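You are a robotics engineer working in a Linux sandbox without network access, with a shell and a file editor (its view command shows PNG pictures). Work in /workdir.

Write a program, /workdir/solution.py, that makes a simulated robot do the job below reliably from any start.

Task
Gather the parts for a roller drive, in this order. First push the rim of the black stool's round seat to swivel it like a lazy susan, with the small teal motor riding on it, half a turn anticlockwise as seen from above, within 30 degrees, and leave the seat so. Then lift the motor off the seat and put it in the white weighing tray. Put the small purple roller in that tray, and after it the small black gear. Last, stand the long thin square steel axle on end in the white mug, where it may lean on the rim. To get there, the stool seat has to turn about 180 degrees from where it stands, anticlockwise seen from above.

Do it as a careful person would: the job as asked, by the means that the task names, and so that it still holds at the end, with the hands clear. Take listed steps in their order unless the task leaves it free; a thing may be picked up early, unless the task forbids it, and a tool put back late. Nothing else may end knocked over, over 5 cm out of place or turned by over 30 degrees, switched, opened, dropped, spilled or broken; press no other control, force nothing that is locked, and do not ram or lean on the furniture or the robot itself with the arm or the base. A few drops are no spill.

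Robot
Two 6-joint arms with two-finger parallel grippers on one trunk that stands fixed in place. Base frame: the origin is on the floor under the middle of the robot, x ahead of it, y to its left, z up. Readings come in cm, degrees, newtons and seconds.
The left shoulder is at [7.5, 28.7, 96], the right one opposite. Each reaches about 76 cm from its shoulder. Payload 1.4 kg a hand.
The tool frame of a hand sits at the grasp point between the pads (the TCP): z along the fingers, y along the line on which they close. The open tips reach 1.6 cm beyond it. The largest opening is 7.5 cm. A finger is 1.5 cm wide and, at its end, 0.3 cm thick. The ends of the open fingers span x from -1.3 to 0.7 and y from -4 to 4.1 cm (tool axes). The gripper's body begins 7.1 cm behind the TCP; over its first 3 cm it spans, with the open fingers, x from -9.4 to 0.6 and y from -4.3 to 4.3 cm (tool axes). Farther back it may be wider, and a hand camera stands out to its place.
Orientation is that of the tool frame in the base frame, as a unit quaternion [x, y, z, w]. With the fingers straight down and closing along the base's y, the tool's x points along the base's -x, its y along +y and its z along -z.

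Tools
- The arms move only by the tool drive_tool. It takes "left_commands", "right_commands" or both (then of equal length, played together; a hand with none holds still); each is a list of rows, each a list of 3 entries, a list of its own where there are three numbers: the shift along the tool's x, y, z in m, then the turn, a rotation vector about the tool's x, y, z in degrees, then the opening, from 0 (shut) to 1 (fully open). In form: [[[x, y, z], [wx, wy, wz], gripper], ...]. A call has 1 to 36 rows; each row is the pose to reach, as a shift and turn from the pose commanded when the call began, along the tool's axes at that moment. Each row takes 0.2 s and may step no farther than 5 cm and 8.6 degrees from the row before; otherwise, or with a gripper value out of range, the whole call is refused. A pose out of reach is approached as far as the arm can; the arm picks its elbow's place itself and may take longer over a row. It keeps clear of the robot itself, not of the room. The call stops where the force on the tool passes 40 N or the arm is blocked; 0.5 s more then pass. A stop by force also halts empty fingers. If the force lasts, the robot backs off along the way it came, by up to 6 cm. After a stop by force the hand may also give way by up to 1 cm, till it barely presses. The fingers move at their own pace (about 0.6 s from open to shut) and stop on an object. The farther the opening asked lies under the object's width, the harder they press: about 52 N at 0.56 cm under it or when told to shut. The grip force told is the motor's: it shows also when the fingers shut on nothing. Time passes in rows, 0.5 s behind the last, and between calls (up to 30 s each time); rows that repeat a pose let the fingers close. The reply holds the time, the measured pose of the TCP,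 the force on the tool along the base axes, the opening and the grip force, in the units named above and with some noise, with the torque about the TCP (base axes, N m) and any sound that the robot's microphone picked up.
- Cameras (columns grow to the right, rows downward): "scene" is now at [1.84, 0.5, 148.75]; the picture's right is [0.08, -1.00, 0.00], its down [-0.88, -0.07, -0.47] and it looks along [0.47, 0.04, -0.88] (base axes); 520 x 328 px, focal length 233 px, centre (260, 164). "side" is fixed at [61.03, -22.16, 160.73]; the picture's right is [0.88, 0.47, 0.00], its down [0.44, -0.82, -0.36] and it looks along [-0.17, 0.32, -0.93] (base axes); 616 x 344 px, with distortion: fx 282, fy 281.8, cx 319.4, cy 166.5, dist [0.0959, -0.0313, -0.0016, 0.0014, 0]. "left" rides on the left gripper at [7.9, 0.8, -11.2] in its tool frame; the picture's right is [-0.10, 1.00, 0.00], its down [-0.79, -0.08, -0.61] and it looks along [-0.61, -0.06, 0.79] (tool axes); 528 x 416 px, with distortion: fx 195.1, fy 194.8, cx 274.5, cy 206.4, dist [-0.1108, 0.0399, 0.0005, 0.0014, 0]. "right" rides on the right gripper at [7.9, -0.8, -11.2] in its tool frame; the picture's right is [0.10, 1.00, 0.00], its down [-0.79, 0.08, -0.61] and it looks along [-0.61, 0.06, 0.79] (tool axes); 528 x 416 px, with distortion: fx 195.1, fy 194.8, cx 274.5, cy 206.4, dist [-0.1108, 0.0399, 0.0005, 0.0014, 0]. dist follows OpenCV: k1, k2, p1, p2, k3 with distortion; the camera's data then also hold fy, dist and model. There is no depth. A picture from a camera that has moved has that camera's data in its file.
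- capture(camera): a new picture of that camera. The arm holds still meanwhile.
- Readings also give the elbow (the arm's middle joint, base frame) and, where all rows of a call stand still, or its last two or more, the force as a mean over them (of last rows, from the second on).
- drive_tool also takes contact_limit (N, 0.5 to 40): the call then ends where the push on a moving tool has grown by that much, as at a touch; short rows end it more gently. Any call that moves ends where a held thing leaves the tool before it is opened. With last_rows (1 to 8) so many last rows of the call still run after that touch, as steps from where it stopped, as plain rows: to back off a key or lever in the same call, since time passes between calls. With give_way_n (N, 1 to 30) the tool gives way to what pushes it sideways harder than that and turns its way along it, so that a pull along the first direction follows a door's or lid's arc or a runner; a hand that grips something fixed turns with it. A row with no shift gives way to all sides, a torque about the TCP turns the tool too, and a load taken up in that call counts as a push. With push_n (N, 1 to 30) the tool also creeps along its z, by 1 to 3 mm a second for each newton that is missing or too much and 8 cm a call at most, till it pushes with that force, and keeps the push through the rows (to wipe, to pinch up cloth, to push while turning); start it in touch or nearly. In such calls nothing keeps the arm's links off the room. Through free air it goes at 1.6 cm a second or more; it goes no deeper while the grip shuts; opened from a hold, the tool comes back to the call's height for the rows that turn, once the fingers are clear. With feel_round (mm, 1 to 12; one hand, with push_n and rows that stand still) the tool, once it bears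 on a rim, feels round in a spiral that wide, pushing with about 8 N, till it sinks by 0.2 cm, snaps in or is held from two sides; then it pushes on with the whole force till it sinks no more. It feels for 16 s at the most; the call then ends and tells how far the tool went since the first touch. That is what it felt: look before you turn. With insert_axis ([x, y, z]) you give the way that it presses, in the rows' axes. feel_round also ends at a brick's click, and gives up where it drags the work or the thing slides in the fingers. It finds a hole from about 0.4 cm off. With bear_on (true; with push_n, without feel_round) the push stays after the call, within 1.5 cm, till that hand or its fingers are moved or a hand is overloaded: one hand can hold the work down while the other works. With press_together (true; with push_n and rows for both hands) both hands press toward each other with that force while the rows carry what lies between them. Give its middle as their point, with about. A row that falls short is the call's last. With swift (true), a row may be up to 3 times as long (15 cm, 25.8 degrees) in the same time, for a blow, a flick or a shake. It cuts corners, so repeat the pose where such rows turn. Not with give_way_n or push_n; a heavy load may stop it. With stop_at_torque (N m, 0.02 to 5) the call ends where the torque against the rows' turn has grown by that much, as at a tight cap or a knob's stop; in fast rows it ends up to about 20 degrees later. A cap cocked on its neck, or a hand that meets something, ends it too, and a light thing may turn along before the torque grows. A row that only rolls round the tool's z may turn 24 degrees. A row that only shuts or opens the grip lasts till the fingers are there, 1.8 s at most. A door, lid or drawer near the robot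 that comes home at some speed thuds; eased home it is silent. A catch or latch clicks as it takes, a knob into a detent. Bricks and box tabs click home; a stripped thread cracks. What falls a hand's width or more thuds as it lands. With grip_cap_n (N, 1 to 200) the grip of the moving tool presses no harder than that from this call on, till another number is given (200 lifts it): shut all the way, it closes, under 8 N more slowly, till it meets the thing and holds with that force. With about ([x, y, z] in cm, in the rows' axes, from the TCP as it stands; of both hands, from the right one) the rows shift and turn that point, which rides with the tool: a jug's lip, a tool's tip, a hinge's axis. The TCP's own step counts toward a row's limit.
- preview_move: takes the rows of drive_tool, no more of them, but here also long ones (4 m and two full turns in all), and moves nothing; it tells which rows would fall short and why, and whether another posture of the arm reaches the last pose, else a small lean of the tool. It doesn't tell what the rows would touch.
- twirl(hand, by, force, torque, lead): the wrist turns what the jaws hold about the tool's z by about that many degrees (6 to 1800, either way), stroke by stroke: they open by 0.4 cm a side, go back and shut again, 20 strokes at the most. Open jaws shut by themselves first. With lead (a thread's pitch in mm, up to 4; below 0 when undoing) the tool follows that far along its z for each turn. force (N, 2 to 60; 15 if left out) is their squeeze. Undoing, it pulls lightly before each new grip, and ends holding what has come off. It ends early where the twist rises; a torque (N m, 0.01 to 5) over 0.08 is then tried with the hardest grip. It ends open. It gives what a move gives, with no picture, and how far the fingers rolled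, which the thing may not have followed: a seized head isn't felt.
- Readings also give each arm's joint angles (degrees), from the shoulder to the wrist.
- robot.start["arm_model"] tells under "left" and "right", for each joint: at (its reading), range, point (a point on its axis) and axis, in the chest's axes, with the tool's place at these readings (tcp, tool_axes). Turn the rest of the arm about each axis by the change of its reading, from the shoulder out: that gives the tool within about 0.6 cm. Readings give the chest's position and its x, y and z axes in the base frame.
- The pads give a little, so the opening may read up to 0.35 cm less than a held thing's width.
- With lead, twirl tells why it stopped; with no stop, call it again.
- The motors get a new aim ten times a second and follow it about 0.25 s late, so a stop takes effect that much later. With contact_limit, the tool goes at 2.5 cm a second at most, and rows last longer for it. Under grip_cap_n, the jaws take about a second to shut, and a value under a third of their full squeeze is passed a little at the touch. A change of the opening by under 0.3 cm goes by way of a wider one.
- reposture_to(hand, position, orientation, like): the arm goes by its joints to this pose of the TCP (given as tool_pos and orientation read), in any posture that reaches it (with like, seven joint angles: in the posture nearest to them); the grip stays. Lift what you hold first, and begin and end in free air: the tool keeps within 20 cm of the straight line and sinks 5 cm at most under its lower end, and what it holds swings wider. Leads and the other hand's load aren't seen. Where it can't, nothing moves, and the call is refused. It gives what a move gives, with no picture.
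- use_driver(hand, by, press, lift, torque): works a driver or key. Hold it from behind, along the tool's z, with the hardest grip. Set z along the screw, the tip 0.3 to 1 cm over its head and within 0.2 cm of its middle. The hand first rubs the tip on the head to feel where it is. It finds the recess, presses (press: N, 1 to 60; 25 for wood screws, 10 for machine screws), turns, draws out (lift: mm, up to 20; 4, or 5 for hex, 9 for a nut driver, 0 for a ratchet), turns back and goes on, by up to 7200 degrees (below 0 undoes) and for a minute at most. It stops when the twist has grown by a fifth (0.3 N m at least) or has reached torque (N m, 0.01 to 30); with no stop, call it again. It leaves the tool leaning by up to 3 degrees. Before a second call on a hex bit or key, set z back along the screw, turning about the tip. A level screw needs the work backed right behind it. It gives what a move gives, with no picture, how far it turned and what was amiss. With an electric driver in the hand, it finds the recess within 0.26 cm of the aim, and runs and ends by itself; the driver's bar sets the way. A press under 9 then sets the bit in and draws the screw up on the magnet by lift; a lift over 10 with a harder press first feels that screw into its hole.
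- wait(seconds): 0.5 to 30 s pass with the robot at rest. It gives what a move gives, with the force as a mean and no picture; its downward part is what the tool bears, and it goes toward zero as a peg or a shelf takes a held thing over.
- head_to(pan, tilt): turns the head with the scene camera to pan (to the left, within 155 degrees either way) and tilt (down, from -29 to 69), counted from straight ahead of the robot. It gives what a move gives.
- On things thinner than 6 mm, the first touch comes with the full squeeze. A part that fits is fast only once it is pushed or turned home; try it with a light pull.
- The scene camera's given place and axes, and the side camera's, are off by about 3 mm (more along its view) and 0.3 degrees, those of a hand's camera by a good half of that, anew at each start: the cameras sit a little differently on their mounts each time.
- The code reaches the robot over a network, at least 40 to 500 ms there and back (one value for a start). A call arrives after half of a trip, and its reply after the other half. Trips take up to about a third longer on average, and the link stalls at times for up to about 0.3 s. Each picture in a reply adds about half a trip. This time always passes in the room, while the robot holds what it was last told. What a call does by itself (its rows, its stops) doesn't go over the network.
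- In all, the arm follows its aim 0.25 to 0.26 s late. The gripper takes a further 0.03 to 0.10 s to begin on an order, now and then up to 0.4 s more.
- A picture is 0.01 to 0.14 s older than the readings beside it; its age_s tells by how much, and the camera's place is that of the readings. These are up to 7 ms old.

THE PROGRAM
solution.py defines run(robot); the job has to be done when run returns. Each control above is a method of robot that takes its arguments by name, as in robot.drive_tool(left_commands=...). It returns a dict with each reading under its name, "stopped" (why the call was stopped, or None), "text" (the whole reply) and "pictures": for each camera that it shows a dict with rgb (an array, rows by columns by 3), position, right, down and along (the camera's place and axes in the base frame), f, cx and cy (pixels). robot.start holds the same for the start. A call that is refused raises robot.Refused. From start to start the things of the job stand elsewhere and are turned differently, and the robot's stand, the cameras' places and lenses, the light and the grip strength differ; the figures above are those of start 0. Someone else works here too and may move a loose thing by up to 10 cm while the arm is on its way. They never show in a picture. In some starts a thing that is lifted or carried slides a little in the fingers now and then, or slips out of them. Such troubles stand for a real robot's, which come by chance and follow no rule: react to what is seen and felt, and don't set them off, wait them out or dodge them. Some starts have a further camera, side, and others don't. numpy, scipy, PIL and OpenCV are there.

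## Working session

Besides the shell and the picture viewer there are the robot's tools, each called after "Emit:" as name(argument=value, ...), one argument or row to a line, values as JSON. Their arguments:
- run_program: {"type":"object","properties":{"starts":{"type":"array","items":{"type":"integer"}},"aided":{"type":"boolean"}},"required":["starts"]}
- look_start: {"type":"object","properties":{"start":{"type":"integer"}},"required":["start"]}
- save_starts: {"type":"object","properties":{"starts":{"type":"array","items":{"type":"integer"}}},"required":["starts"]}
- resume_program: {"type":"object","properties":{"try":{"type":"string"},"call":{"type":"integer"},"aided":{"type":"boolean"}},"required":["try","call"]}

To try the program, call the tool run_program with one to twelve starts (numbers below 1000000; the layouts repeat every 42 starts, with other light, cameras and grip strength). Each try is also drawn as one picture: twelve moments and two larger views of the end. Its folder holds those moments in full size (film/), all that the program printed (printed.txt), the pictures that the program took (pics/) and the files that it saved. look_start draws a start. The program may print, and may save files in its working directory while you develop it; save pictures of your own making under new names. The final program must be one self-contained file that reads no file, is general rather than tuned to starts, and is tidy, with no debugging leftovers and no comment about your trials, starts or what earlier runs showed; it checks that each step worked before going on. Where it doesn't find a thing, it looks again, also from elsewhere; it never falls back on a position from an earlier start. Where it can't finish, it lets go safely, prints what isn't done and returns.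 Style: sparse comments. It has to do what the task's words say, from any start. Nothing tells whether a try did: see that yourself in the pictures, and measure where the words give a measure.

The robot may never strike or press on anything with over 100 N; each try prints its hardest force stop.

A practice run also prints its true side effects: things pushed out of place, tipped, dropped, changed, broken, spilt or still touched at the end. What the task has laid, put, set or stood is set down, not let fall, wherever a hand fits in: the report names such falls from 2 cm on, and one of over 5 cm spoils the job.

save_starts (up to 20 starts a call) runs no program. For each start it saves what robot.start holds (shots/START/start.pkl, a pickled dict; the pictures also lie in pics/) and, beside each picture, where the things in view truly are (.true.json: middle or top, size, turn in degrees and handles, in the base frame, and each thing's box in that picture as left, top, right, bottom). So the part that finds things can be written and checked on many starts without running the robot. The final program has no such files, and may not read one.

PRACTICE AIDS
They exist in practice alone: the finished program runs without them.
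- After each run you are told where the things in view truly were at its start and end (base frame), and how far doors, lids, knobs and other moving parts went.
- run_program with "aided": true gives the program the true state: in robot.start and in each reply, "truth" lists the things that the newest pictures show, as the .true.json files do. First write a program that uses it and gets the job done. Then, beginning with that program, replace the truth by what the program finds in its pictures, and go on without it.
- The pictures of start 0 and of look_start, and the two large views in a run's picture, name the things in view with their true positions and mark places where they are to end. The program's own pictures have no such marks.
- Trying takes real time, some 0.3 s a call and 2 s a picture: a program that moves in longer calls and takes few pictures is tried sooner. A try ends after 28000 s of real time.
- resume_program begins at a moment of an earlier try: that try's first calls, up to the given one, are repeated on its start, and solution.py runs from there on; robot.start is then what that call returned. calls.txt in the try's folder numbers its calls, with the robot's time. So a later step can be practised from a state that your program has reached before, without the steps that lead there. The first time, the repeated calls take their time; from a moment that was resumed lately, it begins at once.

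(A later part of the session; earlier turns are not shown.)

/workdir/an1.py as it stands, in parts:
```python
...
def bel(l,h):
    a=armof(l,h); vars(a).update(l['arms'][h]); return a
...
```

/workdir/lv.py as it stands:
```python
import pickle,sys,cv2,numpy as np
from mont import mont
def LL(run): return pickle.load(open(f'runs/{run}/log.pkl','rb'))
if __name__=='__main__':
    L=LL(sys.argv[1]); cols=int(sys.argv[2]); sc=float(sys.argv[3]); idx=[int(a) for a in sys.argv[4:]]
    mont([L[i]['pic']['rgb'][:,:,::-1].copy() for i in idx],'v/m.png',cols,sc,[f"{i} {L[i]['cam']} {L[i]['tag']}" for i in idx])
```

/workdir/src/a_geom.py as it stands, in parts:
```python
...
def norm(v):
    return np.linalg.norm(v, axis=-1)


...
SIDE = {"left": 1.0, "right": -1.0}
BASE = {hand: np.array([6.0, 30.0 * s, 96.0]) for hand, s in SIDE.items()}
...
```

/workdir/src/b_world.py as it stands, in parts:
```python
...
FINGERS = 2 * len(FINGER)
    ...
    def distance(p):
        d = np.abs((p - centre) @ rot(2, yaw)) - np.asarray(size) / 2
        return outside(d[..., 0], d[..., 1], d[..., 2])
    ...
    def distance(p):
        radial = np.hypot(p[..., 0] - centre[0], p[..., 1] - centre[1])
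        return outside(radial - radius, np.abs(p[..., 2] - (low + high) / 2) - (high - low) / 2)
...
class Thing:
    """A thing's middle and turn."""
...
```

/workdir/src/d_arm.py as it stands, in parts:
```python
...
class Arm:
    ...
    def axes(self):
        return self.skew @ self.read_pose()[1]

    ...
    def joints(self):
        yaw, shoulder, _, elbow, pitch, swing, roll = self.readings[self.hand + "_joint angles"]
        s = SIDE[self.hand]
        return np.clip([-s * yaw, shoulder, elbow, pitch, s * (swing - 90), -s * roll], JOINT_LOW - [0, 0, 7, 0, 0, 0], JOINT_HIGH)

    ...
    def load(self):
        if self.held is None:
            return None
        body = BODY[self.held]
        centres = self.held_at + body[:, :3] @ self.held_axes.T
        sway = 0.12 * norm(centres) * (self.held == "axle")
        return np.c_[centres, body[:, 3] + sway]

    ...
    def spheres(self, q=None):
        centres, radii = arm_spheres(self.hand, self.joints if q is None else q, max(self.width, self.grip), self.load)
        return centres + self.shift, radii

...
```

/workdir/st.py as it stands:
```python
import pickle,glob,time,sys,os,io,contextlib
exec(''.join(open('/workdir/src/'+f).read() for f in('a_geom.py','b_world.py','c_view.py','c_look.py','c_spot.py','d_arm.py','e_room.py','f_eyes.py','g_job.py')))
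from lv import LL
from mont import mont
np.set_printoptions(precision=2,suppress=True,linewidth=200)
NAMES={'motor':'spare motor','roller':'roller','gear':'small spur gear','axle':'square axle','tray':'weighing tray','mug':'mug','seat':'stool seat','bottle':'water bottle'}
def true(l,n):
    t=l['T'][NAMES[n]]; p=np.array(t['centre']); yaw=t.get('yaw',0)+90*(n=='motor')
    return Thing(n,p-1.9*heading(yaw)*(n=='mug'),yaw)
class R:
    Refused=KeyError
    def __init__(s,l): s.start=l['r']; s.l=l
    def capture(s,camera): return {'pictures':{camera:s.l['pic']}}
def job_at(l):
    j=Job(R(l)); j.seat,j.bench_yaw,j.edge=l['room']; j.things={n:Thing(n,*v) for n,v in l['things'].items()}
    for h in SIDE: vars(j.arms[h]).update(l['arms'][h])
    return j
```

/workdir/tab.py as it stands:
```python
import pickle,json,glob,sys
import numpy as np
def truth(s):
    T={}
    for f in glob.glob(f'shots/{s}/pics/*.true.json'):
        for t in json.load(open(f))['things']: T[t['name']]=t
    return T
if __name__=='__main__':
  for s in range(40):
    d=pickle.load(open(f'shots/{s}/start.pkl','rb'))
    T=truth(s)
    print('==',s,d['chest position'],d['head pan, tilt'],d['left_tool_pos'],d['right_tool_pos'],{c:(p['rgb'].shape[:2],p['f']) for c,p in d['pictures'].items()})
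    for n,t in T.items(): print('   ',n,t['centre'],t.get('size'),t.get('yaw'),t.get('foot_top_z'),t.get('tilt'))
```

```bash
cd /workdir && cat an1.py | head -30; cat > t30.py <<'E'
from an1 import *
run,h,a,b,name=sys.argv[1],sys.argv[2],int(sys.argv[3]),int(sys.argv[4]),sys.argv[5]
L=LL(run)
for m in pickle.load(open(f'runs/{run}/moves.pkl','rb')):
    if a<=m['n']<=b:
        l=[x for x in L if x['n']<=m['n']][-1]
        A=bel(m,h); c,r=A.spheres()
        t=true(l,name); e=Thing(name,*l['things'][name])
        g=t.distance(c)-r; ge=e.distance(c)-r; i=g.argmin()
        print(m['n'],[t for t in m['tag'] if t not in('drive','run_through','line')][:3],'true gap',g.min().round(1),'sphere',i-FINGERS,c[i],r[i],'believed',ge.min().round(1),'mug',t.pos,round(t.yaw),round(e.yaw),'q',A.joints.round())
E
python3 t30.py 019_start96 left 66 93 mug; python3 lv.py 019_start96 2 1.5 1 16; cat src/c_spot.py
```

```text
from pv import *
def bel(l,h):
    a=armof(l,h); vars(a).update(l['arms'][h]); return a
if __name__=='__main__':
  for run in sorted(sum([glob.glob(f'runs/{p}*') for p in sys.argv[1:]],[])):
    run=run[5:]; L=LL(run); print('==',run)
    for i,l in enumerate(L):
        if l['tag'].startswith('down'):
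            n=l['tag'].split()[1]; a=bel(l,l['cam']); B=Thing('tray',*l['things']['tray']); T=true(L[i-1],'tray'); T.yaw=B.yaw+wrap(T.yaw-B.yaw,180)
            b=B.local(a.pos+a.axes@a.held_at); t=T.local(true(l,n).pos)
            print(i,n,'believed',b,'true',t,'err(base)',rot(2,B.yaw)@(t-b),'tray moved',true(l,'tray').pos-T.pos,'after',true(L[i+1],'tray').pos-T.pos,'elbow',a.joints[2],'fall',round(true(l,n).pos[2]-true(L[i+1],n).pos[2],1))
        if 'look_at_foot' in l['tag'] or 'watch_mug' in l['tag'] or l['tag']=='standing':
            h=[h for h in SIDE if l['arms'][h]['held']][0]; a=bel(l,h)
            print(i,l['tag'][:18],'axle mid rel mug believed',a.pos+a.axes@a.held_at-l['things']['mug'][0],'true',true(l,'axle').pos-true(l,'mug').pos,'tilt',l['T'][NAMES['axle']]['tilt'],'q',a.joints.round())
67 ['follow', 'travel', 'go'] true gap 3.5 sphere 16 [54.81 13.94 88.22] 1.35 believed 3.4 mug [58.06 17.07 78.7 ] -24 18 q [-24.  64.  44.  27.  -4.  28.]
68 ['follow', 'travel', 'go'] true gap 2.3 sphere 33 [66.65 11.29 83.2 ] 0.4 believed 4.8 mug [58.06 17.07 78.7 ] -24 18 q [-21.  63.  45.  28.   1.  29.]
70 ['follow', 'travel', 'go'] true gap -2.0 sphere 15 [63.88 14.56 82.02] 1.35 believed 0.7 mug [58.06 17.07 78.7 ] -24 18 q [-19.  79.  34.  -1.  -6.  22.]
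72 ['settle', 'put_in_tray:motor', 'gather:motor'] true gap -0.1 sphere 15 [64.   14.83 80.27] 1.35 believed 0.7 mug [58.41 17.83 78.7 ] -7 18 q [-19.  82.  33.  -4.  -5.  22.]
73 ['settle', 'put_in_tray:motor', 'gather:motor'] true gap -0.3 sphere 15 [64.41 15.03 80.65] 1.35 believed 1.0 mug [58.41 17.83 78.7 ] -7 18 q [-18.  84.  27.   0.  -5.  22.]
74 ['settle', 'put_in_tray:motor', 'gather:motor'] true gap -0.3 sphere 15 [63.98 15.07 80.18] 1.35 believed 0.6 mug [58.41 17.83 78.7 ] -7 18 q [-18.  84.  29.  -0.  -5.  22.]
75 ['settle', 'put_in_tray:motor', 'gather:motor'] true gap -0.3 sphere 15 [63.88 15.1  79.73] 1.35 believed 0.5 mug [58.41 17.83 78.7 ] -7 18 q [-18.  82.  33.  -4.  -5.  22.]
76 ['settle', 'put_in_tray:motor', 'gather:motor'] true gap -0.3 sphere 15 [63.88 15.1  79.73] 1.35 believed 0.5 mug [58.41 17.83 78.7 ] -7 18 q [-18.  82.  33.  -4.  -5.  22.]
77 ['settle', 'put_in_tray:motor', 'gather:motor'] true gap -0.3 sphere 15 [64.16 15.01 78.19] 1.35 believed 0.8 mug [58.41 17.83 78.7 ] -7 18 q [-18.  85.  31.  -6.  -4.  22.]
78 ['settle', 'put_in_tray:motor', 'gather:motor'] true gap -0.1 sphere 15 [64.25 14.89 78.18] 1.35 believed 0.9 mug [58.41 17.83 78.7 ] -7 18 q [-19.  86.  30.  -5.  -4.  22.]
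79 ['settle', 'put_in_tray:motor', 'gather:motor'] true gap -0.3 sphere 15 [64.24 15.   78.17] 1.35 believed 0.8 mug [58.41 17.83 78.7 ] -7 18 q [-18.  86.  30.  -5.  -4.  22.]
80 ['settle', 'put_in_tray:motor', 'gather:motor'] true gap -0.2 sphere 15 [64.26 15.   78.17] 1.35 believed 0.9 mug [58.41 17.83 78.7 ] -7 18 q [-18.  86.  29.  -5.  -4.  22.]
81 ['settle', 'put_in_tray:motor', 'gather:motor'] true gap -0.2 sphere 15 [64.24 14.9  78.2 ] 1.35 believed 0.9 mug [58.41 17.83 78.7 ] -7 18 q [-19.  86.  29.  -4.  -4.  22.]
82 ['settle', 'put_in_tray:motor', 'gather:motor'] true gap -0.2 sphere 15 [64.2  14.92 78.11] 1.35 believed 0.9 mug [58.41 17.83 78.7 ] -7 18 q [-19.  86.  30.  -5.  -4.  22.]
83 ['settle', 'put_in_tray:motor', 'gather:motor'] true gap -0.1 sphere 15 [64.31 14.82 77.96] 1.35 believed 1.0 mug [58.41 17.83 78.7 ] -7 18 q [-19.  86.  29.  -5.  -4.  23.]
84 ['settle', 'put_in_tray:motor', 'gather:motor'] true gap -0.1 sphere 15 [64.49 14.8  77.53] 1.35 believed 1.2 mug [58.41 17.83 78.7 ] -7 18 q [-19.  87.  29.  -6.  -4.  23.]
85 ['settle', 'put_in_tray:motor', 'gather:motor'] true gap -0.1 sphere 15 [64.57 14.79 77.42] 1.35 believed 1.2 mug [58.41 17.83 78.7 ] -7 18 q [-19.  87.  29.  -7.  -4.  23.]
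86 ['settle', 'put_in_tray:motor', 'gather:motor'] true gap -0.1 sphere 15 [64.71 14.76 77.28] 1.35 believed 1.4 mug [58.41 17.83 78.7 ] -7 18 q [-19.  88.  29.  -8.  -4.  23.]
88 ['set_grip', 'release', 'let_go:motor'] true gap 0.4 sphere 15 [64.68 14.7  77.33] 1.35 believed 1.4 mug [59.9  17.63 78.9 ] -1 18 q [-19.  87.  29.  -8.  -4.  23.]
89 ['put_in_tray:motor', 'gather:motor'] true gap 0.2 sphere 15 [64.51 14.81 81.21] 1.35 believed 1.2 mug [59.9  17.63 78.9 ] -1 18 q [-19.  80.  35.  -7.  -4.  23.]
90 ['put_in_tray:motor', 'gather:motor'] true gap -1.5 sphere 15 [62.53 15.56 83.53] 1.35 believed -0.9 mug [59.9  17.63 78.9 ] -1 18 q [-19.  69.  53. -13.  -4.  23.]
92 ['follow', 'travel', 'go'] true gap 7.1 sphere -5 [61.89  8.84 88.66] 1.0 believed 6.0 mug [57.51 18.03 78.8 ] 5 18 q [-27.  65.  45.  36.  12. 110.]
def grid(xs, ys, z=0.0):
    return np.stack(np.broadcast_arrays(np.asarray(xs)[:, None], np.asarray(ys), z), -1)


def disc(centre, radius, step):
    steps = np.arange(-radius, radius + step, step)
    spots = grid(steps, steps).reshape(-1, 3)
    return centre + spots[norm(spots) <= radius]


def best_of(options, least):
    score, thing = max(options, key=lambda option: option[0], default=(0, None))
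    return thing if score > least else None


def tone(view, inside, around):
    """Brightness and purpleness of some points against those around."""
    red, green, blue = view.colours(inside).mean(0) / (np.percentile(view.colours(around), 70, axis=0) + 1)
    return (red + green + blue) / 3, (red + blue) / 2 - green


def pale(view, spots, radius):
    """The spots whose near side is mostly about as bright as the bench."""
    spots = spots[view.shows(spots)]
    if not len(spots):
        return spots
    near = spots + radius * unit((view.pos - spots) * [1, 1, 0]) - 1.5 * UP
    grey = view.colours(near[:, None] + ring(radius, 10)).mean(-1)
    return spots[np.mean(grey > 0.55 * np.percentile(grey, 65), 1) > 0.65]


def spot_seat(view):
    spots = grid(np.arange(10, 85, 1.2), np.arange(-70, 70, 1.2), SEAT_Z - 3.2).reshape(-1, 3)
    return next((pos for score, pos, _ in sweep(view, OUTLINES["seat"], spots) if score > 0.48), None)


def spot_bench(view, seat):
    """Direction of the bench and distance of its front edge, which runs somewhere near the seat."""
    def score(yaw, beyond, sigma):
        return OUTLINES["bench"].score(view, at_height(seat, BENCH_Z) + beyond[:, None] * heading(yaw), rot(2, yaw), sigma)

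    yaws, beyonds = combos(np.arange(-80, 80, 1), np.arange(-12, 25, 0.7))
    i = np.argmax(score(yaws, beyonds, 1.2))
    yaws, beyonds = combos(yaws[i] + np.arange(-1.5, 1.6, 0.15), beyonds[i] + np.arange(-1.5, 1.6, 0.1))
    scores = score(yaws, beyonds, 0)
    i = np.argmax(scores)
    return (yaws[i], seat @ heading(yaws[i]) + beyonds[i]) if scores[i] > 0.5 else None


def spot_tray(view, spots):
    for score, pos, yaw in sweep(view, OUTLINES["far tray"], pale(view, spots, 3.0), np.arange(0, 180, 10))[:1]:
        if score > 0.35:
            return Thing("tray", pos, yaw)


def spot_mug(view, spots):
    for score, pos, _ in sweep(view, OUTLINES["mug"], pale(view, spots, 2.5))[:1]:
        if score > 0.52:
            behind = bearing(pos - view.pos)
            yaws = behind + np.arange(40, 321, 2)
            scores = OUTLINES["handle"].score(view.without(pos + ring(4.4, z=4.75)), np.tile(pos, (len(yaws), 1)), rot(2, yaws))
            return Thing("mug", pos, yaws[np.argmax(scores)] if scores.max() > 0.27 else behind)


def spot_motor(view, spots):
    for score, pos, yaw in sweep(view, OUTLINES["motor"], spots, np.arange(0, 360, 20))[:1]:
        if score > 0.42:
            return Thing("motor", pos, yaw)


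def spot_wheel(view, spots, name):
    radius = RADIUS[name]
    options = []
    for score, pos, _ in sweep(view, OUTLINES[name], spots):
        bright, purple = tone(view, disc(pos, 0.85 * radius, 0.25), pos + ring(radius + 2))
        if (purple > 0.008 and purple + bright / 10 > 0.05) if name == "roller" else (purple < 0.02 and bright < 0.42):
            options.append((score, Thing(name, pos)))
    return best_of(options, 0.8)


def spot_axle(view, spots):
    spots = spots[norm(view.sample(view.field(DARK_LINE, 0), view.project(spots))[0, :, :2]) > 0.5]
    options = []
    for score, end, yaw in sweep(view, OUTLINES["axle end"], spots, np.arange(0, 360, 5), count=30):
        axle = Thing("axle", end + AXLE_LENGTH / 2 * heading(yaw), yaw)
        colours = view.colours(axle.place(grid(np.linspace(-9.5, 9.5, 30), [-2, -0.9, 0, 0.9, 2])))
        colours /= np.percentile(colours[:, ::4], 75, axis=(0, 1)) + 1
        grey = colours.mean(-1)
        broken, crowded = np.mean(grey[:, 2] > 0.9), np.mean(grey[:8, ::4] < 0.75)
        tinted = np.mean(np.ptp(colours[:, 1:4], axis=-1).max(1) > 0.25)
        options.append((score - broken - 0.3 * crowded - 0.5 * tinted, axle))
    return best_of(options, 0.43)


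def spot_bottle(view, spots):
    """A clear bottle on any of the spots, known by its small yellow cap and the green band of its label."""
    def seen(offsets):
        p = spots[:, None] + offsets
        return np.moveaxis(view.colours(p) / np.median(view.colours(spots), 0), -1, 0) * view.shows(p)

    def yellow(offsets):
        red, green, blue = seen(offsets + (HEIGHT["bottle"] / 2 - 0.6) * UP)
        return np.clip((np.minimum(red, 1.2 * green) - blue) / 0.7, 0, 1).mean(1)

    red, green, blue = seen(3.1 * heading(bearing(view.pos - spots))[:, None] + np.outer(np.arange(-9, 4, 0.5), UP))
    band = np.clip(green - np.maximum(red, blue), 0, 0.12)[:, 5:15].max(1)
    scores = yellow(disc(0 * UP, 1.5, 0.5)) - yellow(ring(2.8)) + 2 * band - np.median(np.abs(blue - 0.95), 1)
    return best_of([(scores.max(), Thing("bottle", spots[np.argmax(scores)]))], 0.72)


def spot_in_tray(view, tray, name, others):
    """A part in the tray by its colour, however it lies."""
    view = view.within(tray.place(oblong(-5.9, 5.9, 8.8, TRAY[2] / 2)))
    for thing in others:
        view = view.without(thing.corners(0.1))
    if not view.open.any():
        return None
    red, green, blue = np.moveaxis(blur(view.rgb, 1) / np.percentile(view.rgb[view.open > 0], 65, axis=0), 2, 0)
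    grey = (red + green + blue) / 3
    purple, teal = (red + blue) / 2 - green > 0.065 * (grey + 0.3), (green + blue) / 2 - red > 0.1 * (grey + 0.3)
    patch = {"motor": teal & ~purple, "roller": purple, "gear": (grey < 0.52) & ~purple & ~teal}[name]
    room, z = TRAY[:2] / 2 - GRIP_WIDTH[name] / 2, TRAY_FLOOR + (HEIGHT[name] - TRAY[2]) / 2
    spots = tray.place(grid(*(np.arange(-r, r, 0.3) for r in room), z).reshape(-1, 3))
    body = view.project(spots[:, None] + disc(0 * UP, GRIP_WIDTH[name] / 2, 0.25))
    fill = view.sample(((1.3 * patch - 0.3) * view.open).astype(np.float32), body).mean(1)
    print("    in tray", name, round(fill.max(), 2))  # DEBUG
    if fill.max() > 0.1:
        return (name == "motor" and spot_motor(view, spots)) or Thing(name, spots[fill > 0.9 * fill.max()].mean(0))


def pointing(way):
    z = unit(way)
    y = unit(np.cross(z, [1.0, 0, 0]))
    return np.stack([np.cross(y, z), y, z], -1)


def streak(news, start, way, reach):
    """How clearly each stretch of a line shows as a new thin streak, from nought to one."""
    p = start[:, None] + reach[:, None] * way[:, None]
    aside = unit(np.cross(way, start - news.pos))[:, None] * (0.5 + 2 * norm(p - news.pos)[..., None] / news.focal[0])
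    left, right, *middle = (news.colours(p + k * aside)[..., 0] for k in (-1, 1, -0.25, 0.25))
    return (np.minimum(left, right) - np.mean(middle, 0)) / 200 * news.shows(p)


def match_hanging(views, foot, top):
    """The scores in each view of a rod that is expected from foot to top, and its foot as seen."""
    def seen(news, feet, axes):
        along = streak(news, feet, axes[..., 2], np.arange(-3.75, 12, 0.5))
        return (along[:, 8:] @ np.linspace(1.5, 0.5, 24) - along[:, :8].sum(1)) / 24

    def score(feet, axes, _=0):
        doubt = norm((feet - foot) / 3) ** 2 + norm((feet + norm(top - foot) * axes[..., 2] - top) / [1.5, 1.5, 4]) ** 2
        return sum(seen(news, feet, axes) for news in views) - doubt / 20

    rng = np.random.default_rng(0)
    feet = foot + rng.normal(size=(12000, 3)) * [2.5, 2.5, 1.8]
    axes = pointing(top + rng.normal(size=feet.shape) * 1.3 - feet)
    starts = peaks(score(feet, axes), feet, 0.8, 20)
    _, feet, axes = climb(score, feet[starts], axes[starts], np.diag([0.3, 0.3, 0.5, 1.5, 1.5, 0]), [1.2] * 6 + [0.6] * 3 + [0] * 3)
    return [seen(news, feet[:1], axes[:1])[0] for news in views], feet[0]


def standing_score(news, mug):
    """How clearly a rod shows that sticks out of the mug."""
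    spot, aside, lean = combos(np.arange(0, 360, 6), np.arange(-40, 41, 10), np.arange(2, 40, 2))
    start, way = mug.pos + HEIGHT["mug"] / 2 * UP + 3 * heading(spot), (rot(2, spot + aside) @ rot(1, lean))[..., 2]
    broadside = norm(np.cross(way, unit(start - news.pos))) > 0.35
    return (streak(news, start, way, np.arange(0, 8, 0.5)).mean(1) * broadside).max()


SPOTTERS = {"tray": spot_tray, "mug": spot_mug, "motor": spot_motor, "axle": spot_axle, "bottle": spot_bottle,
            "roller": lambda view, spots: spot_wheel(view, spots, "roller"),
            "gear": lambda view, spots: spot_wheel(view, spots, "gear")}


class Clutter:
    """What else is on the bench, as a solid: taken to be low beside the job's things and tall farther off."""

    def __init__(self, view, corner, yaw):
        self.corner, self.axes = corner, rot(2, yaw)
        self.spots = corner + grid(np.arange(56.0), np.arange(180.0)) @ self.axes.T
        colours, shown = view.colours(self.spots), view.shows(self.spots)
        colours = colours / np.median(colours[shown], 0)
        odd = shown & ((colours.mean(-1) < 0.55) | (np.ptp(colours, axis=-1) > 0.2))
        self.heights, self.field = 30.0 * ndimage.binary_opening(odd, np.ones((2, 2))), None

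    def leave_out(self, view, thing):
        itself = view.sample(view.hull(thing.corners(0.7)), view.project(self.spots))
        away = thing.distance(at_height(self.spots, thing.pos[2])) if thing.name != "bottle" else np.inf
        self.heights, self.field = np.minimum(self.heights * (1 - itself), CLUTTER_HEIGHT + hinge(away - 16)), None

    def __call__(self, p):
        if self.field is None:
            self.field = ndimage.distance_transform_edt(np.arange(40) >= self.heights[..., None]) - 0.7
        cells = (p - self.corner) @ self.axes
        within = np.clip(cells, 0, np.array(self.field.shape) - 1)
        return ndimage.map_coordinates(self.field, np.moveaxis(within, -1, 0), order=1) + norm(cells - within)
```

View /workdir/v/m.png

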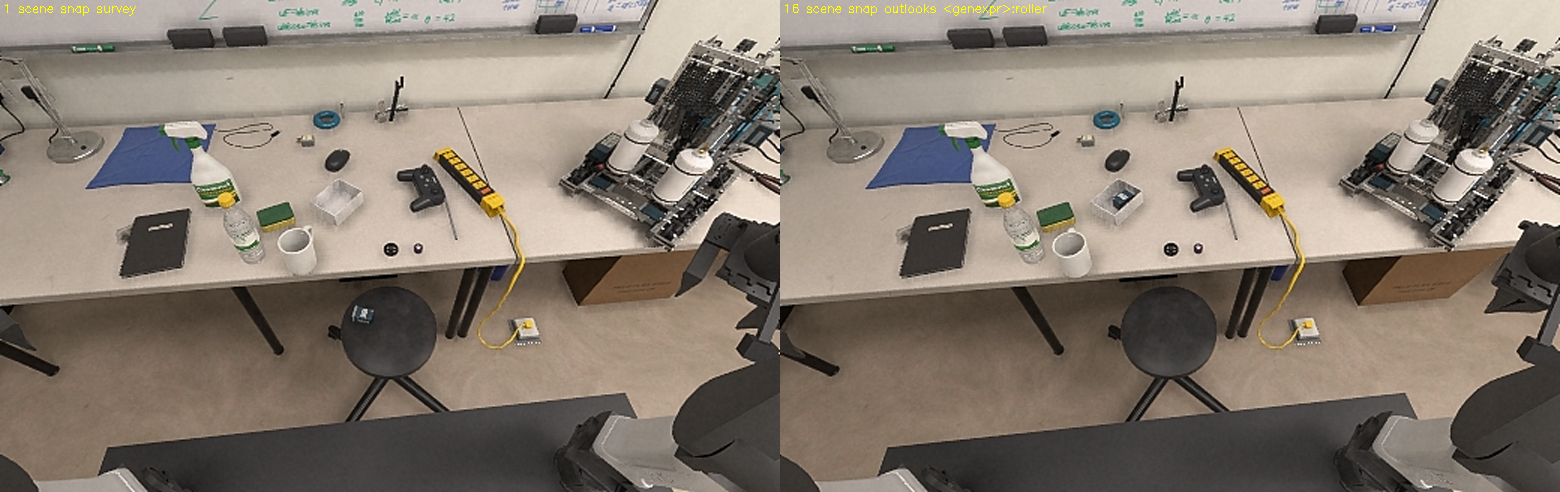

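```bash
cd /workdir && grep -h "spot mug" runs/01[5-9]*/out.txt | grep "pic [0-3] " | awk '{print $(NF-4)}' | tr '\n' ' '; echo; sed -n '/^pick axle/,$p' runs/019_start97/out.txt | grep -v "lower\|close mug" | cut -c1-170 | head -70
```

```text
-1 1 -0 1 10 7 13 6 0 1 17 42 -1 1 2 -48 21 10 -6 1 3 13 9 42 6 -1 -1 -59 -0 -1 9 -168 -47 -47 -47 42 1 4 
pick axle right cost 13.1 way [-86.79  26.39   0.26  -1.5 ] q [16. 68. 50. 36. -7. 14.]
  close axle right 0.90 shift [-0.12 -0.38  0.03] skew [-0.   0.3  2.8]
  close axle right 0.85 shift [ 0.   -0.07  0.05] skew [-0.2  0.  -0.1]
  gripped axle w 0.49 obj [67.2, -15.5, 74.3] tilt 1 in read tool [-3.85 -0.31  3.8 ] held_at None call 177 pic 39
  lifted axle w 0.49 obj [64.2, -15.4, 83.8] tilt 3 in read tool [-3.76 -0.16  3.89] held_at [-3.98  0.    3.67] call 180 pic 40
handover [ 60.   9.  85.  41. -11.  48.   1.  15.] 0.770656444925768
  offer axle w 7.5 obj [55.9, 4.6, 83.7] tilt 48 in read tool [ 5.82 -0.48  8.25] held_at None call 183 pic 41
  offer 0.61 [-1.18 -1.75  1.45]
  offer axle w 7.5 obj [55.9, 4.6, 83.7] tilt 48 in read tool [5.96 1.16 5.96] held_at None call 187 pic 43
  offer 0.60 [-1.21 -1.52  0.98]
  around axle w 7.5 obj [55.8, 4.7, 83.7] tilt 48 in read tool [6.31 1.13 0.97] held_at None call 190 pic 45
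  both hold w 0.36 obj [55.9, 4.6, 83.6] tilt 49 in read tool [6.36 0.88 1.08] held_at None call 192 pic 46
  taken w 0.36 obj [55.9, 4.5, 83.7] tilt 49 in read tool [6.41 0.83 1.02] held_at [5.36 0.   0.66] call 195 pic 47
standing 0.8912096022405411 [ -3.  67.  55. -24.  -0.   0.] [ 0.11 -0.01 -0.99]
  face right [ 61.42  71.34 -98.1   33.09] 0.6
  NOT SPOTTED mug False pic 51
  foot [0.65 0.44] [-2.08  0.21 10.22] [-0.59  0.4   0.33]
  NOT SPOTTED mug False pic 53
  foot [0.7  0.62] [-0.77 -0.46  5.94] [ 0.1  -0.06 -3.95]
  error [-0.25  0.15  0.  ] [0.92 1.   3.18]
Setback: the axle did not go into the mug
standing 0.8912096022405411 [ -3.  67.  55. -24.  -0.   0.] [ 0.11 -0.01 -0.99]
  face right [ 60.86  71.38 -98.56  33.65] 0.7
  NOT SPOTTED mug False pic 57
  foot [0.71 0.57] [-1.18  0.1   6.07] [ 0.33  0.17 -3.84]
  NOT SPOTTED mug False pic 59
  foot [0.62 0.53] [-2.19  0.4   9.88] [-0.57  0.56 -0.31]
  error [-0.13  0.34  0.  ] [0.94 1.   3.16]
Setback: the axle did not go into the mug
standing 0.8912096022405411 [ -3.  67.  55. -24.  -0.   0.] [ 0.11 -0.01 -0.99]
  face right [ 60.11  70.33 -97.8   33.83] 0.7
  NOT SPOTTED mug False pic 63
  foot [0.55 0.6 ] [-0.68  1.07  9.28] [ 0.79  1.04 -0.67]
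  NOT SPOTTED mug False pic 65
  foot [0.67 0.45] [-2.41  0.47  8.23] [0.01 1.15 0.2 ]
  error [0.36 1.04 0.  ] [0.93 1.   3.17]
Setback: the axle did not go into the mug
relay [ 6.38  7.97 46.98] 0.0
  down axle w 0.36 obj [57.2, 15.4, 76.9] tilt 84 in read tool [ 7.78 -0.73  1.49] held_at [5.36 0.   0.66] call 293 pic 66
  spot axle [57.46 15.56 74.3 ] err [0.26 0.06 0.  ] 1 pic 67 call 300 
pick axle left cost 1.7 way [-56.47   9.42   1.2    1.5 ] q [-22.  67.  50.  65.  -9. 111.]
  close axle left 0.78 shift [0.78 2.67 0.02] skew [0.1 0.2 1.5]
  close axle left 0.66 shift [ 0.68  0.23 -0.01] skew [ 0.1 -0.1 -0.1]
  MOVED axle [ 0.8 -0.7  0. ] 0.0 call 322
  gripped axle w 0.49 obj [58.0, 14.8, 74.3] tilt 90 in read tool [ 7.74 -1.06  0.6 ] held_at None call 322 pic 70
  lifted axle w 0.49 obj [61.0, 13.7, 85.0] tilt 97 in read tool [ 7.11 -2.55  2.25] held_at [ 4.81 -0.    0.64] call 325 pic 71
standing 0.24687915405605937 [ -4.  72.  63. -51.   4.  -2.] [-0.05 -0.04 -1.  ]
  face right [ 62.1   72.35 -98.39  33.19] 0.6
  NOT SPOTTED mug False pic 75
  foot [0.64 0.4 ] [-0.21  0.12  5.45] [-0.4  -0.28 -4.66]
  NOT SPOTTED mug False pic 77
  foot [0.72 0.41] [0.15 0.59 5.25] [-0.4   0.08 -4.76]
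  error [-0.38 -0.09  0.  ] [1.   1.03 3.07]
Setback: the axle did not go into the mug
standing 0.24687915405605937 [ -4.  72.  63. -51.   4.  -2.] [-0.05 -0.04 -1.  ]
  face right [ 63.89  70.93 -95.54  32.73] 0.5
  NOT SPOTTED mug False pic 81
  foot [0.58 0.41] [0.44 1.16 6.45] [ 0.19  0.72 -3.61]
  NOT SPOTTED mug False pic 83
  foot [0.59 0.49] [-0.04  0.29  5.6 ] [-0.35  0.21 -4.49]
  error [-0.09  0.45  0.  ] [0.83 1.   3.27]
Setback: the axle did not go into the mug
standing 0.24687915405605937 [ -4.  72.  63. -51.   4.  -2.] [-0.05 -0.04 -1.  ]
  face right [ 60.15  70.68 -98.23  33.07] 0.7
  NOT SPOTTED mug False pic 87
  foot [0.69 0.48] [0.12 0.62 5.18] [-0.16  0.15 -4.85]
  NOT SPOTTED mug False pic 89
  foot [0.62 0.52] [0.28 0.33 5.41] [-0.17 -0.03 -4.68]
  error [-0.16  0.06  0.  ] [0.79 1.   3.31]
Setback: the axle did not go into the mug
```

```bash
cd /workdir && cat t27.py t26.py t22.py | cut -c1-260
```

```text
from t22 import *
def draw(j):
    im=np.full((220,260,3),255,np.uint8); tr=j.things['tray']
    def px(p): d=(p-tr.pos)[...,:2]; return np.stack([130-13*d[...,1],110-13*d[...,0]],-1).astype(np.int32)
    cv2.polylines(im,[cv2.convexHull(px(tr.corners()))],True,(0,0,0),2)
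    for n,c in zip(PARTS,((150,150,0),(200,0,200),(0,0,0))): cv2.polylines(im,[cv2.convexHull(px(j.things[n].corners()))],True,c,2)
    h=min(SIDE,key=lambda h:norm((tr.pos-BASE[h])[:2])); cv2.line(im,tuple(px(tr.pos+7*unit(BASE[h]-tr.pos)).tolist()),tuple(px(BASE[h]).tolist()),(0,0,255),1)
    return im
ims=[];lab=[]
for s in map(int,sys.argv[1:]):
    j=layout(s); tr=j.things['tray']; h=min(SIDE,key=lambda h:norm((tr.pos-BASE[h])[:2]))
    print(s,h,f"d {norm((tr.pos-BASE[h])[:2]):.1f} {norm((tr.pos-BASE[other(h)])[:2]):.1f}",fill(j,h),flush=True); ims.append(draw(j)); lab.append(str(s))
mont(ims,'v/m.png',5,1.0,lab)
from t22 import *
for s in map(int,sys.argv[1:]):
    j=layout(s); t=time.time()
    for h in SIDE: j.readings[h+'_joint angles']=[-45,-10,0,95,80,90,0]
    rc={h:j.rod_costs(h) for h in SIDE}; ax=j.things['axle']
    G={h:j.grasp_plan(h,ax,rc[h]) for h in SIDE}; h=min(SIDE,key=lambda h:G[h][0]); c,way,p,axes=G[h]; a=j.arms[h]
    mid=(ax.pos-p)@axes*[1,0,1]; ah=unit(axes.T@heading(ax.yaw)*[1,0,1]); ah*=np.sign(ah@mid)
    a.take('axle',mid,rod_axes(np.degrees(np.arctan2(ah[2],ah[0])))); del j.things['axle']; j.readings[h+'_gripper_width']=0.5; a.grip=0
    out=f"{s} {h} c {c:.1f} tilt {way[1]:.0f} e {a.solve(p,axes)[0][2]:.0f} lift {a.solve(p-4.5*axes[:,2]+7*UP,axes)[1]:.0f}"
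    st=j.standing_plan(h)[0]
    if st>=13:
        with contextlib.redirect_stdout(io.StringIO()) as f: P,g,pt,tk,ang=j.handover_plan(h,rc[other(h)])
        out+=f" {f.getvalue()[-26:-14]} e {solve_joints(h,P,g)[0][2]:.0f} {solve_joints(other(h),pt,tk)[0][2]:.0f} over {(P+g@mid)@heading(j.bench_yaw)-j.edge:.1f} stand"
        for r in (0,0.8):
            j.arms[other(h)].take('axle',rod_axes(ang)[:,0]*5.55-[0,0,r],rod_axes(ang)); out+=f" {j.standing_plan(other(h))[0]:.1f}"
    else: out+=f" direct {st:.1f}"
    print(out,flush=True)
from st import *
from tab import truth
def layout(s):
    d=pickle.load(open(f'shots/{s}/start.pkl','rb')); l={'T':truth(s),'r':d}
    j=Job(R(l)); j.seat=np.array(l['T']['stool seat']['centre']); j.bench_yaw=-45.*(j.seat[1]<-15); j.edge=j.seat@heading(j.bench_yaw)+EDGE0
    j.things={n:true(l,n) for n in NAMES if n not in('seat','bottle')}
    j.things['bottle']=Thing('bottle',at_height(j.seat+rot(2,j.bench_yaw)@[12,35,0],84.8))
    return j
L=LL('013_start54')[3]; EDGE0=L['room'][2]-L['room'][0][0]
def hold(j,h,name):
    a=j.arms[h]; a.held=name; a.held_at=np.array([0.5,0,1.5]) if name=='motor' else np.array([0.3,0,0.5 if name=='roller' else 0.9]); a.held_axes=rod_axes(180-TILT)
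    j.readings[h+'_gripper_width']=GRIP_WIDTH[name]-0.15; j.things.pop(name)
TILT=35
def fill(j,h):
    out=[]
    for name in PARTS:
        hold(j,h,name); a=j.arms[h]
        with contextlib.redirect_stdout(io.StringIO()) as f: way,p,axes=j.tray_plan(h)
        c=p+axes@a.held_at; z=74.3+HEIGHT[name]/2
        j.things[name]=Thing(name,at_height(c,z),bearing(axes@a.held_axes[:,0])); a.held=None
        out.append(f"{float(f.getvalue().split()[4]):5.1f} f{c[2]-z:.1f} p{way[3]:.0f} r{way[5]:4.0f} e{a.solve(p,axes)[0][2]:.0f}")
    return ' | '.join(out)
if __name__=='__main__':
  for s in map(int,sys.argv[1:]):
    for most in (0,4):
        j=layout(s); tr=j.things['tray']; h=min(SIDE,key=lambda h:norm((tr.pos-BASE[h])[:2]))
        shifts=disc(0*UP,most,0.5) if most else np.zeros((1,3)); walls=tr.place(np.array(loop(oblong(-6.25,6.25,9.5,-1.8),1))[:,0])
        room=gaps(j.loose('tray','motor'),walls+shifts[:,None],0).min(1)
        k=np.argmin(hinge(norm((tr.pos+shifts-BASE[h])[:,:2])-66)+gap_cost(room,3)+0.2*norm(shifts)); tr.pos+=shifts[k]
        print(s,most,shifts[k][:2],f"room {room[k]:.1f} d {norm((tr.pos-BASE[h])[:2]):.1f}",fill(j,h),flush=True)
```

```bash
cd /workdir && python3 an1.py 019_start97 | grep -v "believed.*err" | cut -c1-200 | head -24; sed -n '/^pick axle/,$p' runs/019_start97/out.txt | sed -n '/^standing/,/^Setback/p' | grep lower | head -16| cut -c1-150;  python3 lv.py 019_start97 2 1.4 52 53 74 75; python3 - <<'E'
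from st import *
L=LL('019_start97'); print(L[52]['T'][NAMES['axle']]); print(L[52]['T']['mug']); print(L[74]['T'][NAMES['axle']])
E
```

```text
== 019_start97
49 snap watch_mug aim axle mid rel mug believed [-13.03   0.44  19.53] true [-12.73   0.2   15.8 ] tilt 89 q [ -3.  27.  93. -19.  -1.  -0.]
51 snap look_at_foot  axle mid rel mug believed [-2.59 -0.06 19.88] true [-2.33 -0.2  16.1 ] tilt 89 q [-3. 53. 50. -4. -1. -0.]
53 snap look_at_foot  axle mid rel mug believed [-1.97 -0.27 19.88] true [-1.83 -0.1  16.1 ] tilt 89 q [-3. 56. 45. -2. -0. -0.]
55 snap watch_mug aim axle mid rel mug believed [-12.78   0.56  19.53] true [-12.53   0.5   15.8 ] tilt 89 q [ -3.  28.  92. -19.  -0.  -0.]
57 snap look_at_foot  axle mid rel mug believed [-2.61  0.06 19.9 ] true [-2.33 -0.   16.1 ] tilt 89 q [-3. 53. 50. -4. -0. -0.]
59 snap look_at_foot  axle mid rel mug believed [-2.67 -0.04 20.19] true [-2.53 -0.   16.4 ] tilt 89 q [-3. 53. 49. -3. -0. -0.]
61 snap watch_mug aim axle mid rel mug believed [-12.83   0.68  19.56] true [-12.63   0.5   15.8 ] tilt 89 q [ -3.  28.  92. -19.  -0.  -0.]
63 snap look_at_foot  axle mid rel mug believed [-2.58  0.13 19.94] true [-2.33  0.1  16.2 ] tilt 89 q [-3. 53. 50. -4. -0. -0.]
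65 snap look_at_foot  axle mid rel mug believed [-3.18 -0.61 18.06] true [-3.03 -0.4  14.2 ] tilt 89 q [-4. 53. 52. -4.  0. -0.]
73 snap watch_mug aim axle mid rel mug believed [-9.61  1.08 19.44] true [-9.13  0.9  15.  ] tilt 88 q [ -3.  34.  98. -46.   3.  -1.]
75 snap look_at_foot  axle mid rel mug believed [ 0.73  0.68 20.14] true [ 1.27  0.5  15.7 ] tilt 88 q [ -3.  58.  56. -30.   3.  -1.]
77 snap look_at_foot  axle mid rel mug believed [ 1.09  0.8  20.04] true [ 1.57  0.6  15.6 ] tilt 88 q [ -3.  59.  54. -29.   3.  -1.]
79 snap watch_mug aim axle mid rel mug believed [-9.52  1.44 19.44] true [-9.03  1.4  15.  ] tilt 88 q [ -3.  34.  98. -46.   4.  -1.]
81 snap look_at_foot  axle mid rel mug believed [ 0.77  0.76 20.09] true [ 1.27  0.9  15.7 ] tilt 88 q [ -3.  58.  56. -30.   4.  -1.]
83 snap look_at_foot  axle mid rel mug believed [ 0.82  0.41 20.13] true [ 1.37  0.6  15.6 ] tilt 88 q [ -3.  58.  56. -30.   4.  -2.]
85 snap watch_mug aim axle mid rel mug believed [-9.5   1.35 19.4 ] true [-8.9  1.2 14.9] tilt 88 q [ -3.  34.  98. -46.   4.  -2.]
87 snap look_at_foot  axle mid rel mug believed [ 0.8   0.79 20.06] true [ 1.5  0.7 15.6] tilt 88 q [ -3.  58.  56. -30.   4.  -2.]
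89 snap look_at_foot  axle mid rel mug believed [ 0.96  0.69 20.11] true [ 1.6  0.7 15.6] tilt 88 q [ -3.  58.  55. -29.   4.  -2.]
97 snap watch_mug aim axle mid rel mug believed [-10.47   0.34  19.59] true [-9.87  0.2  15.6 ] tilt 90 q [ -4.  30.  97. -35.   2.   0.]
99 snap look_at_foot  axle mid rel mug believed [-0.22 -0.15 20.  ] true [ 0.43 -0.3  16.1 ] tilt 90 q [ -4.  54.  57. -21.   2.   0.]
101 snap look_at_foot  axle mid rel mug believed [-0.16 -0.21 19.93] true [ 0.43 -0.3  16.  ] tilt 90 q [ -4.  54.  57. -20.   2.   0.]
    lower 0.2 at [ 0.07  0.01 -0.24] moved 1.12 droop [ 0.27  0.01 -0.37] F [-1.8, 0.6, 1.4]
    lower 1.0 at [ 0.13 -0.02 -0.94] moved 0.70 droop [ 0.27  0.01 -0.37] F [-5.0, 0.1, 0.0]
    lower 1.8 at [ 0.28  0.01 -1.73] moved 0.79 droop [ 0.27  0.01 -0.37] F [-1.1, 0.6, 0.3]
    lower 2.6 at [ 0.32  0.01 -2.64] moved 0.91 droop [ 0.27  0.01 -0.37] F [3.6, -0.6, 1.2]
    lower 3.4 at [ 0.5  -0.01 -3.43] moved 0.79 droop [ 0.27  0.01 -0.37] F [5.8, 0.1, 1.7]
    lower 4.2 at [ 0.54  0.04 -4.03] moved 0.60 droop [ 0.27  0.01 -0.37] F [-11.1, 1.1, 0.6]
    lower 5.0 at [ 0.66 -0.04 -5.02] moved 0.99 droop [ 0.27  0.01 -0.37] F [4.1, -0.6, 0.7]
    lower 5.8 at [ 0.8  -0.03 -5.53] moved 0.51 droop [ 0.27  0.01 -0.37] F [1.0, 0.0, 1.5]
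    lower 6.6 at [ 0.83 -0.05 -6.45] moved 0.92 droop [ 0.27  0.01 -0.37] F [-2.5, 0.3, 1.2]
    lower 7.4 at [ 0.9  -0.03 -7.41] moved 0.96 droop [ 0.27  0.01 -0.37] F [-1.0, -0.1, 2.2]
    lower 8.2 at [ 1.01 -0.06 -8.17] moved 0.76 droop [ 0.27  0.01 -0.37] F [-4.0, -0.2, 1.4]
    lower 9.0 at [ 1.15 -0.05 -8.61] moved 0.44 droop [ 0.27  0.01 -0.37] F [-0.9, 0.0, 2.4]
    lower 9.8 at [ 1.31 -0.08 -8.65] moved 0.04 droop [ 0.27  0.01 -0.37] F [-6.5, -0.1, 2.0]
    lower 0.2 at [ 0.14  0.16 -0.07] moved 1.37 droop [ 0.29 -0.06 -0.16] F [10.9, 0.1, 1.8]
    lower 1.0 at [ 0.2   0.04 -0.61] moved 0.54 droop [ 0.29 -0.06 -0.16] F [0.4, 0.1, 2.2]
    lower 1.8 at [ 0.29  0.01 -1.28] moved 0.67 droop [ 0.29 -0.06 -0.16] F [-1.4, 0.2, 1.0]
{'name': 'square axle', 'centre': [78.0, 26.0, 94.8], 'size': [20.1, 0.6, 0.6], 'yaw': 165.0, 'tilt': 89, 'foot_top_z': [84.7, 104.8]}
{'name': 'mug', 'centre': [79.8, 28.0, 78.7], 'size': [11.6, 7.8, 9.5], 'yaw': 91.0, 'tilt': 0, 'foot_top_z': [74.0, 83.5], 'handles': [[79.7, 33.3, 79.5]]}
{'name': 'square axle', 'centre': [81.1, 26.5, 94.4], 'size': [20.1, 0.6, 0.6], 'yaw': 10.0, 'tilt': 88, 'foot_top_z': [84.4, 104.4]}Traceback (most recent call last):
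  File "/workdir/an1.py", line 11, in <module>
    print(i,n,'believed',b,'true',t,'err(base)',rot(2,B.yaw)@(t-b),'tray moved',true(l,'tray').pos-T.pos,'after',true(L[i+1],'tray').pos-T.pos,'elbow',a.joints[2],'fall',round(true(l,n).pos[2]-true(L[i+1],n).pos[2],1))
                                                                                                                      ~^^^^^
IndexError: list index out of range
```

View /workdir/v/m.png

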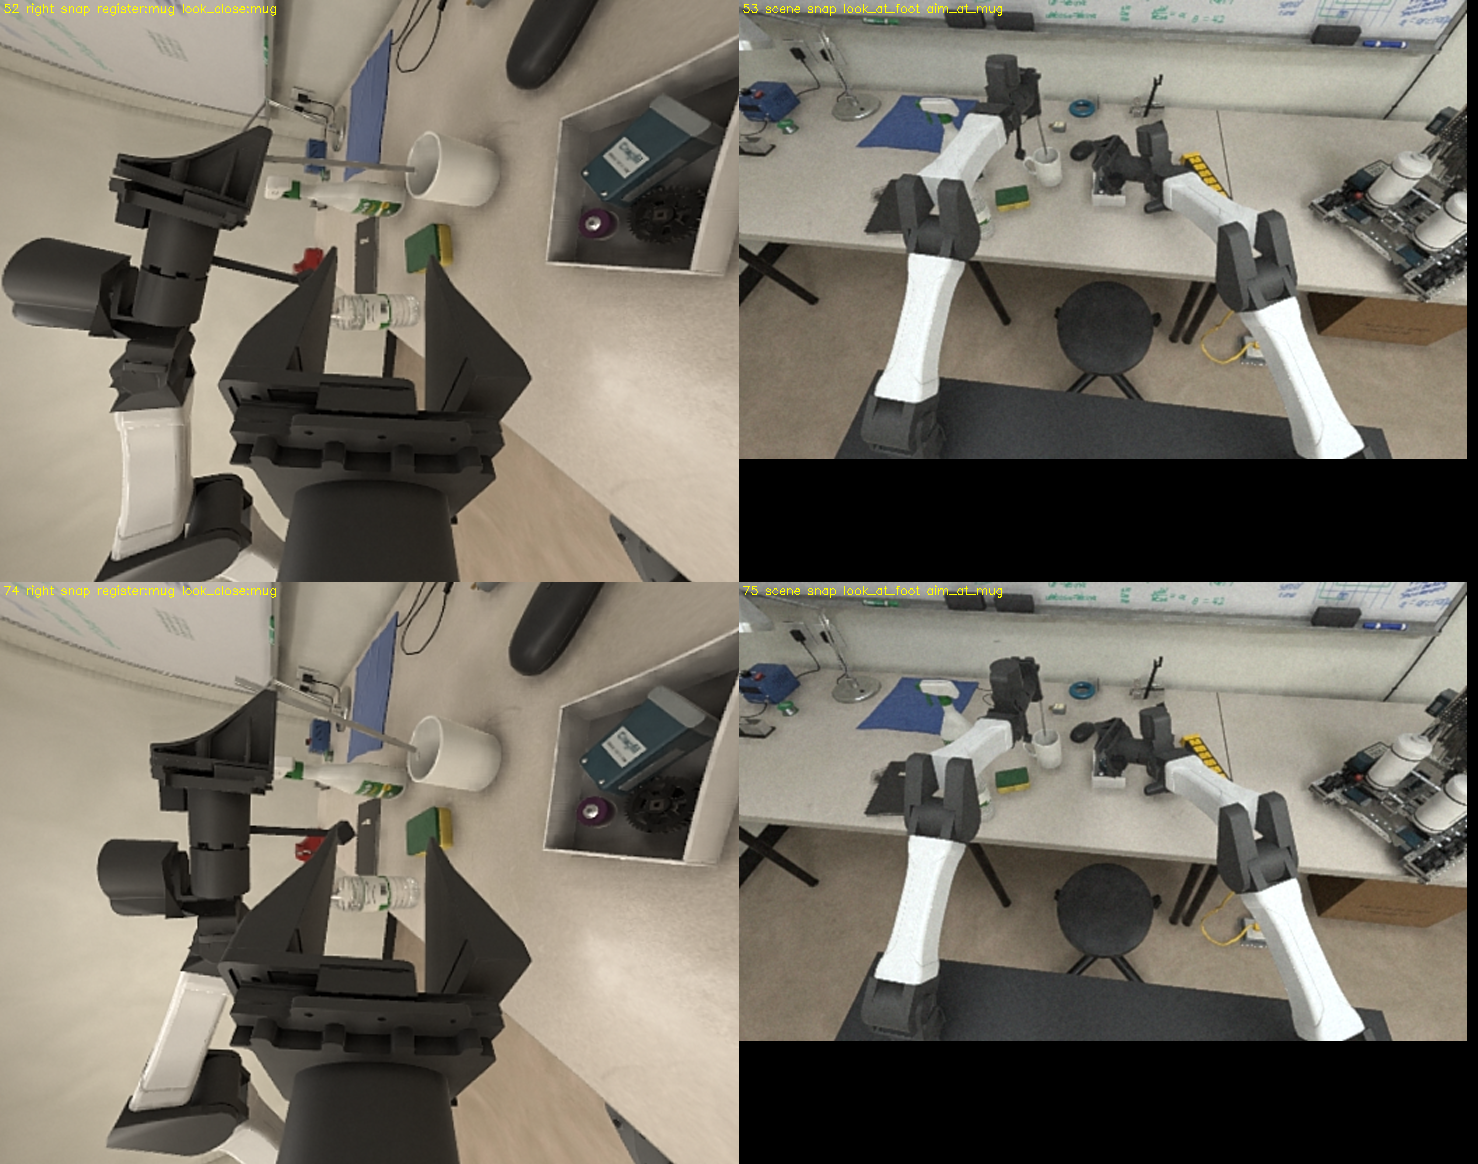

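```bash
cd /workdir && cat > t31.py <<'E'
from an1 import *
for run in sorted(sum([glob.glob(f'runs/{p}*') for p in sys.argv[1:]],[])):
    try: L=LL(run[5:])
    except Exception: continue
    for l in L:
        if 'look_at_foot' in l['tag'] and NAMES['axle'] in l['fresh']:
            h=[h for h in SIDE if l['arms'][h]['held']][0]; a=bel(l,h)
            e=true(l,'axle').pos-true(l,'mug').pos-(a.pos+a.axes@a.held_at-l['things']['mug'][0])
            print(run[14:],f"{e[2]:.1f}({norm(a.pos-BASE[h]):.0f})",end='; '); break
E
python3 t31.py 014 015 016 017 018 019
```

```text
106 -0.2(64); 111 -0.0(61); 119 -0.1(59); 48 -0.6(53); 60 1.2(61); 61 -1.4(50); 62 -0.1(66); 63 -0.7(53); 66 2.0(68); 68 0.2(71); 78 -2.4(65); 46 -3.3(68); 48 -1.9(53); 49 -0.1(49); 50 -0.1(60); 51 -1.1(60); 53 2.7(61); 57 -0.5(68); 68 -0.8(72); 70 -1.1(63); 80 -1.6(67); 83 2.3(57); 96 0.7(55); 109 0.4(72); 110 -0.7(71); 118 -1.0(56); 123 -0.0(58); 148 -1.7(65); 153 -0.6(65); 83 2.1(57); 86 -1.5(70); 92 -0.0(59); 96 0.6(54); 97 -3.8(72); 98 -0.8(56); 
```

```bash
cd /workdir && grep -n "MOVED\|CUT\|fell short" runs/019_start97/out.txt | cut -c1-200; tail -32 runs/019_start97/out.txt | grep -v lower | cut -c1-170; grep -n "MOVED\|Setback\|CUT" runs/019_start118/out.txt | cut -c1-200; tail -12 runs/019_start118/printed.txt | cut -c1-300
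```

```text
73:  MOVED gear [ 0.8 -0.5  0. ] 0.0 call 140
194:  MOVED axle [ 0.8 -0.7  0. ] 0.0 call 322
270:  CUT 4.7 ['left hand out of reach, approached as far as the arm can: row 22 (row 22: the arm would meet the other arm; short by 1.1 cm and 4.0 degrees)']
271:Setback: the left arm fell short
282:  MOVED axle [ 0.9 -0.4  0. ] 0.0 call 438
311:  CUT 12.9 ['left hand out of reach, approached as far as the arm can: row 18 (row 18: the arm would meet the other arm; short by 0.7 cm and 3.0 degrees)']
312:Setback: the left arm fell short
314:  CUT 9.0 ['left hand out of reach, approached as far as the arm can: row 4 (row 4: the arm would meet the other arm; short by 2.0 cm and 5.0 degrees)']
315:Setback: the left arm fell short
319:  MOVED mug [-10.69   3.04   0.  ] -39.0 call 482
321:  CUT 2.7 ['left hand out of reach, approached as far as the arm can: row 8 (row 8: the arm would meet the other arm; short by 0.9 cm and 0.0 degrees)']
  NOT SPOTTED mug False pic 101
  foot [0.68 0.5 ] [-0.29  0.07  5.54] [-0.07  0.22 -4.34]
  error [-0.07  0.15  0.  ] [0.88 1.   3.22]
Setback: the axle did not go into the mug
relay [ 7.93 11.1  56.86] 0.0
  CUT 12.9 ['left hand out of reach, approached as far as the arm can: row 18 (row 18: the arm would meet the other arm; short by 0.7 cm and 3.0 degrees)']
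Setback: the left arm fell short
relay [ 7.93 11.1  56.86] 0.0
  CUT 9.0 ['left hand out of reach, approached as far as the arm can: row 4 (row 4: the arm would meet the other arm; short by 2.0 cm and 5.0 degrees)']
Setback: the left arm fell short
relay [ 7.93 11.1  56.86] 0.0
  MOVED mug [-10.69   3.04   0.  ] -39.0 call 482
  down axle w 0.51 obj [58.4, 18.6, 74.3] tilt 86 in read tool [ 7.11 -1.03  1.74] held_at [ 4.82 -0.    1.31] call 482 pic 102
  CUT 2.7 ['left hand out of reach, approached as far as the arm can: row 8 (row 8: the arm would meet the other arm; short by 0.9 cm and 0.0 degrees)']
Not done: stand the axle in the mug
cpu 72 calls 488 pics 103
85:  MOVED motor [-0.9  0.5  0. ] -2.0 call 170
86:  MOVED roller [-0.9 -0.1  0. ] 0.0 call 170
87:  MOVED tray [-1.  -0.2  0. ] 1.0 call 170
104:  MOVED axle [0.5 0.4 0. ] -1.0 call 194
Done.
```

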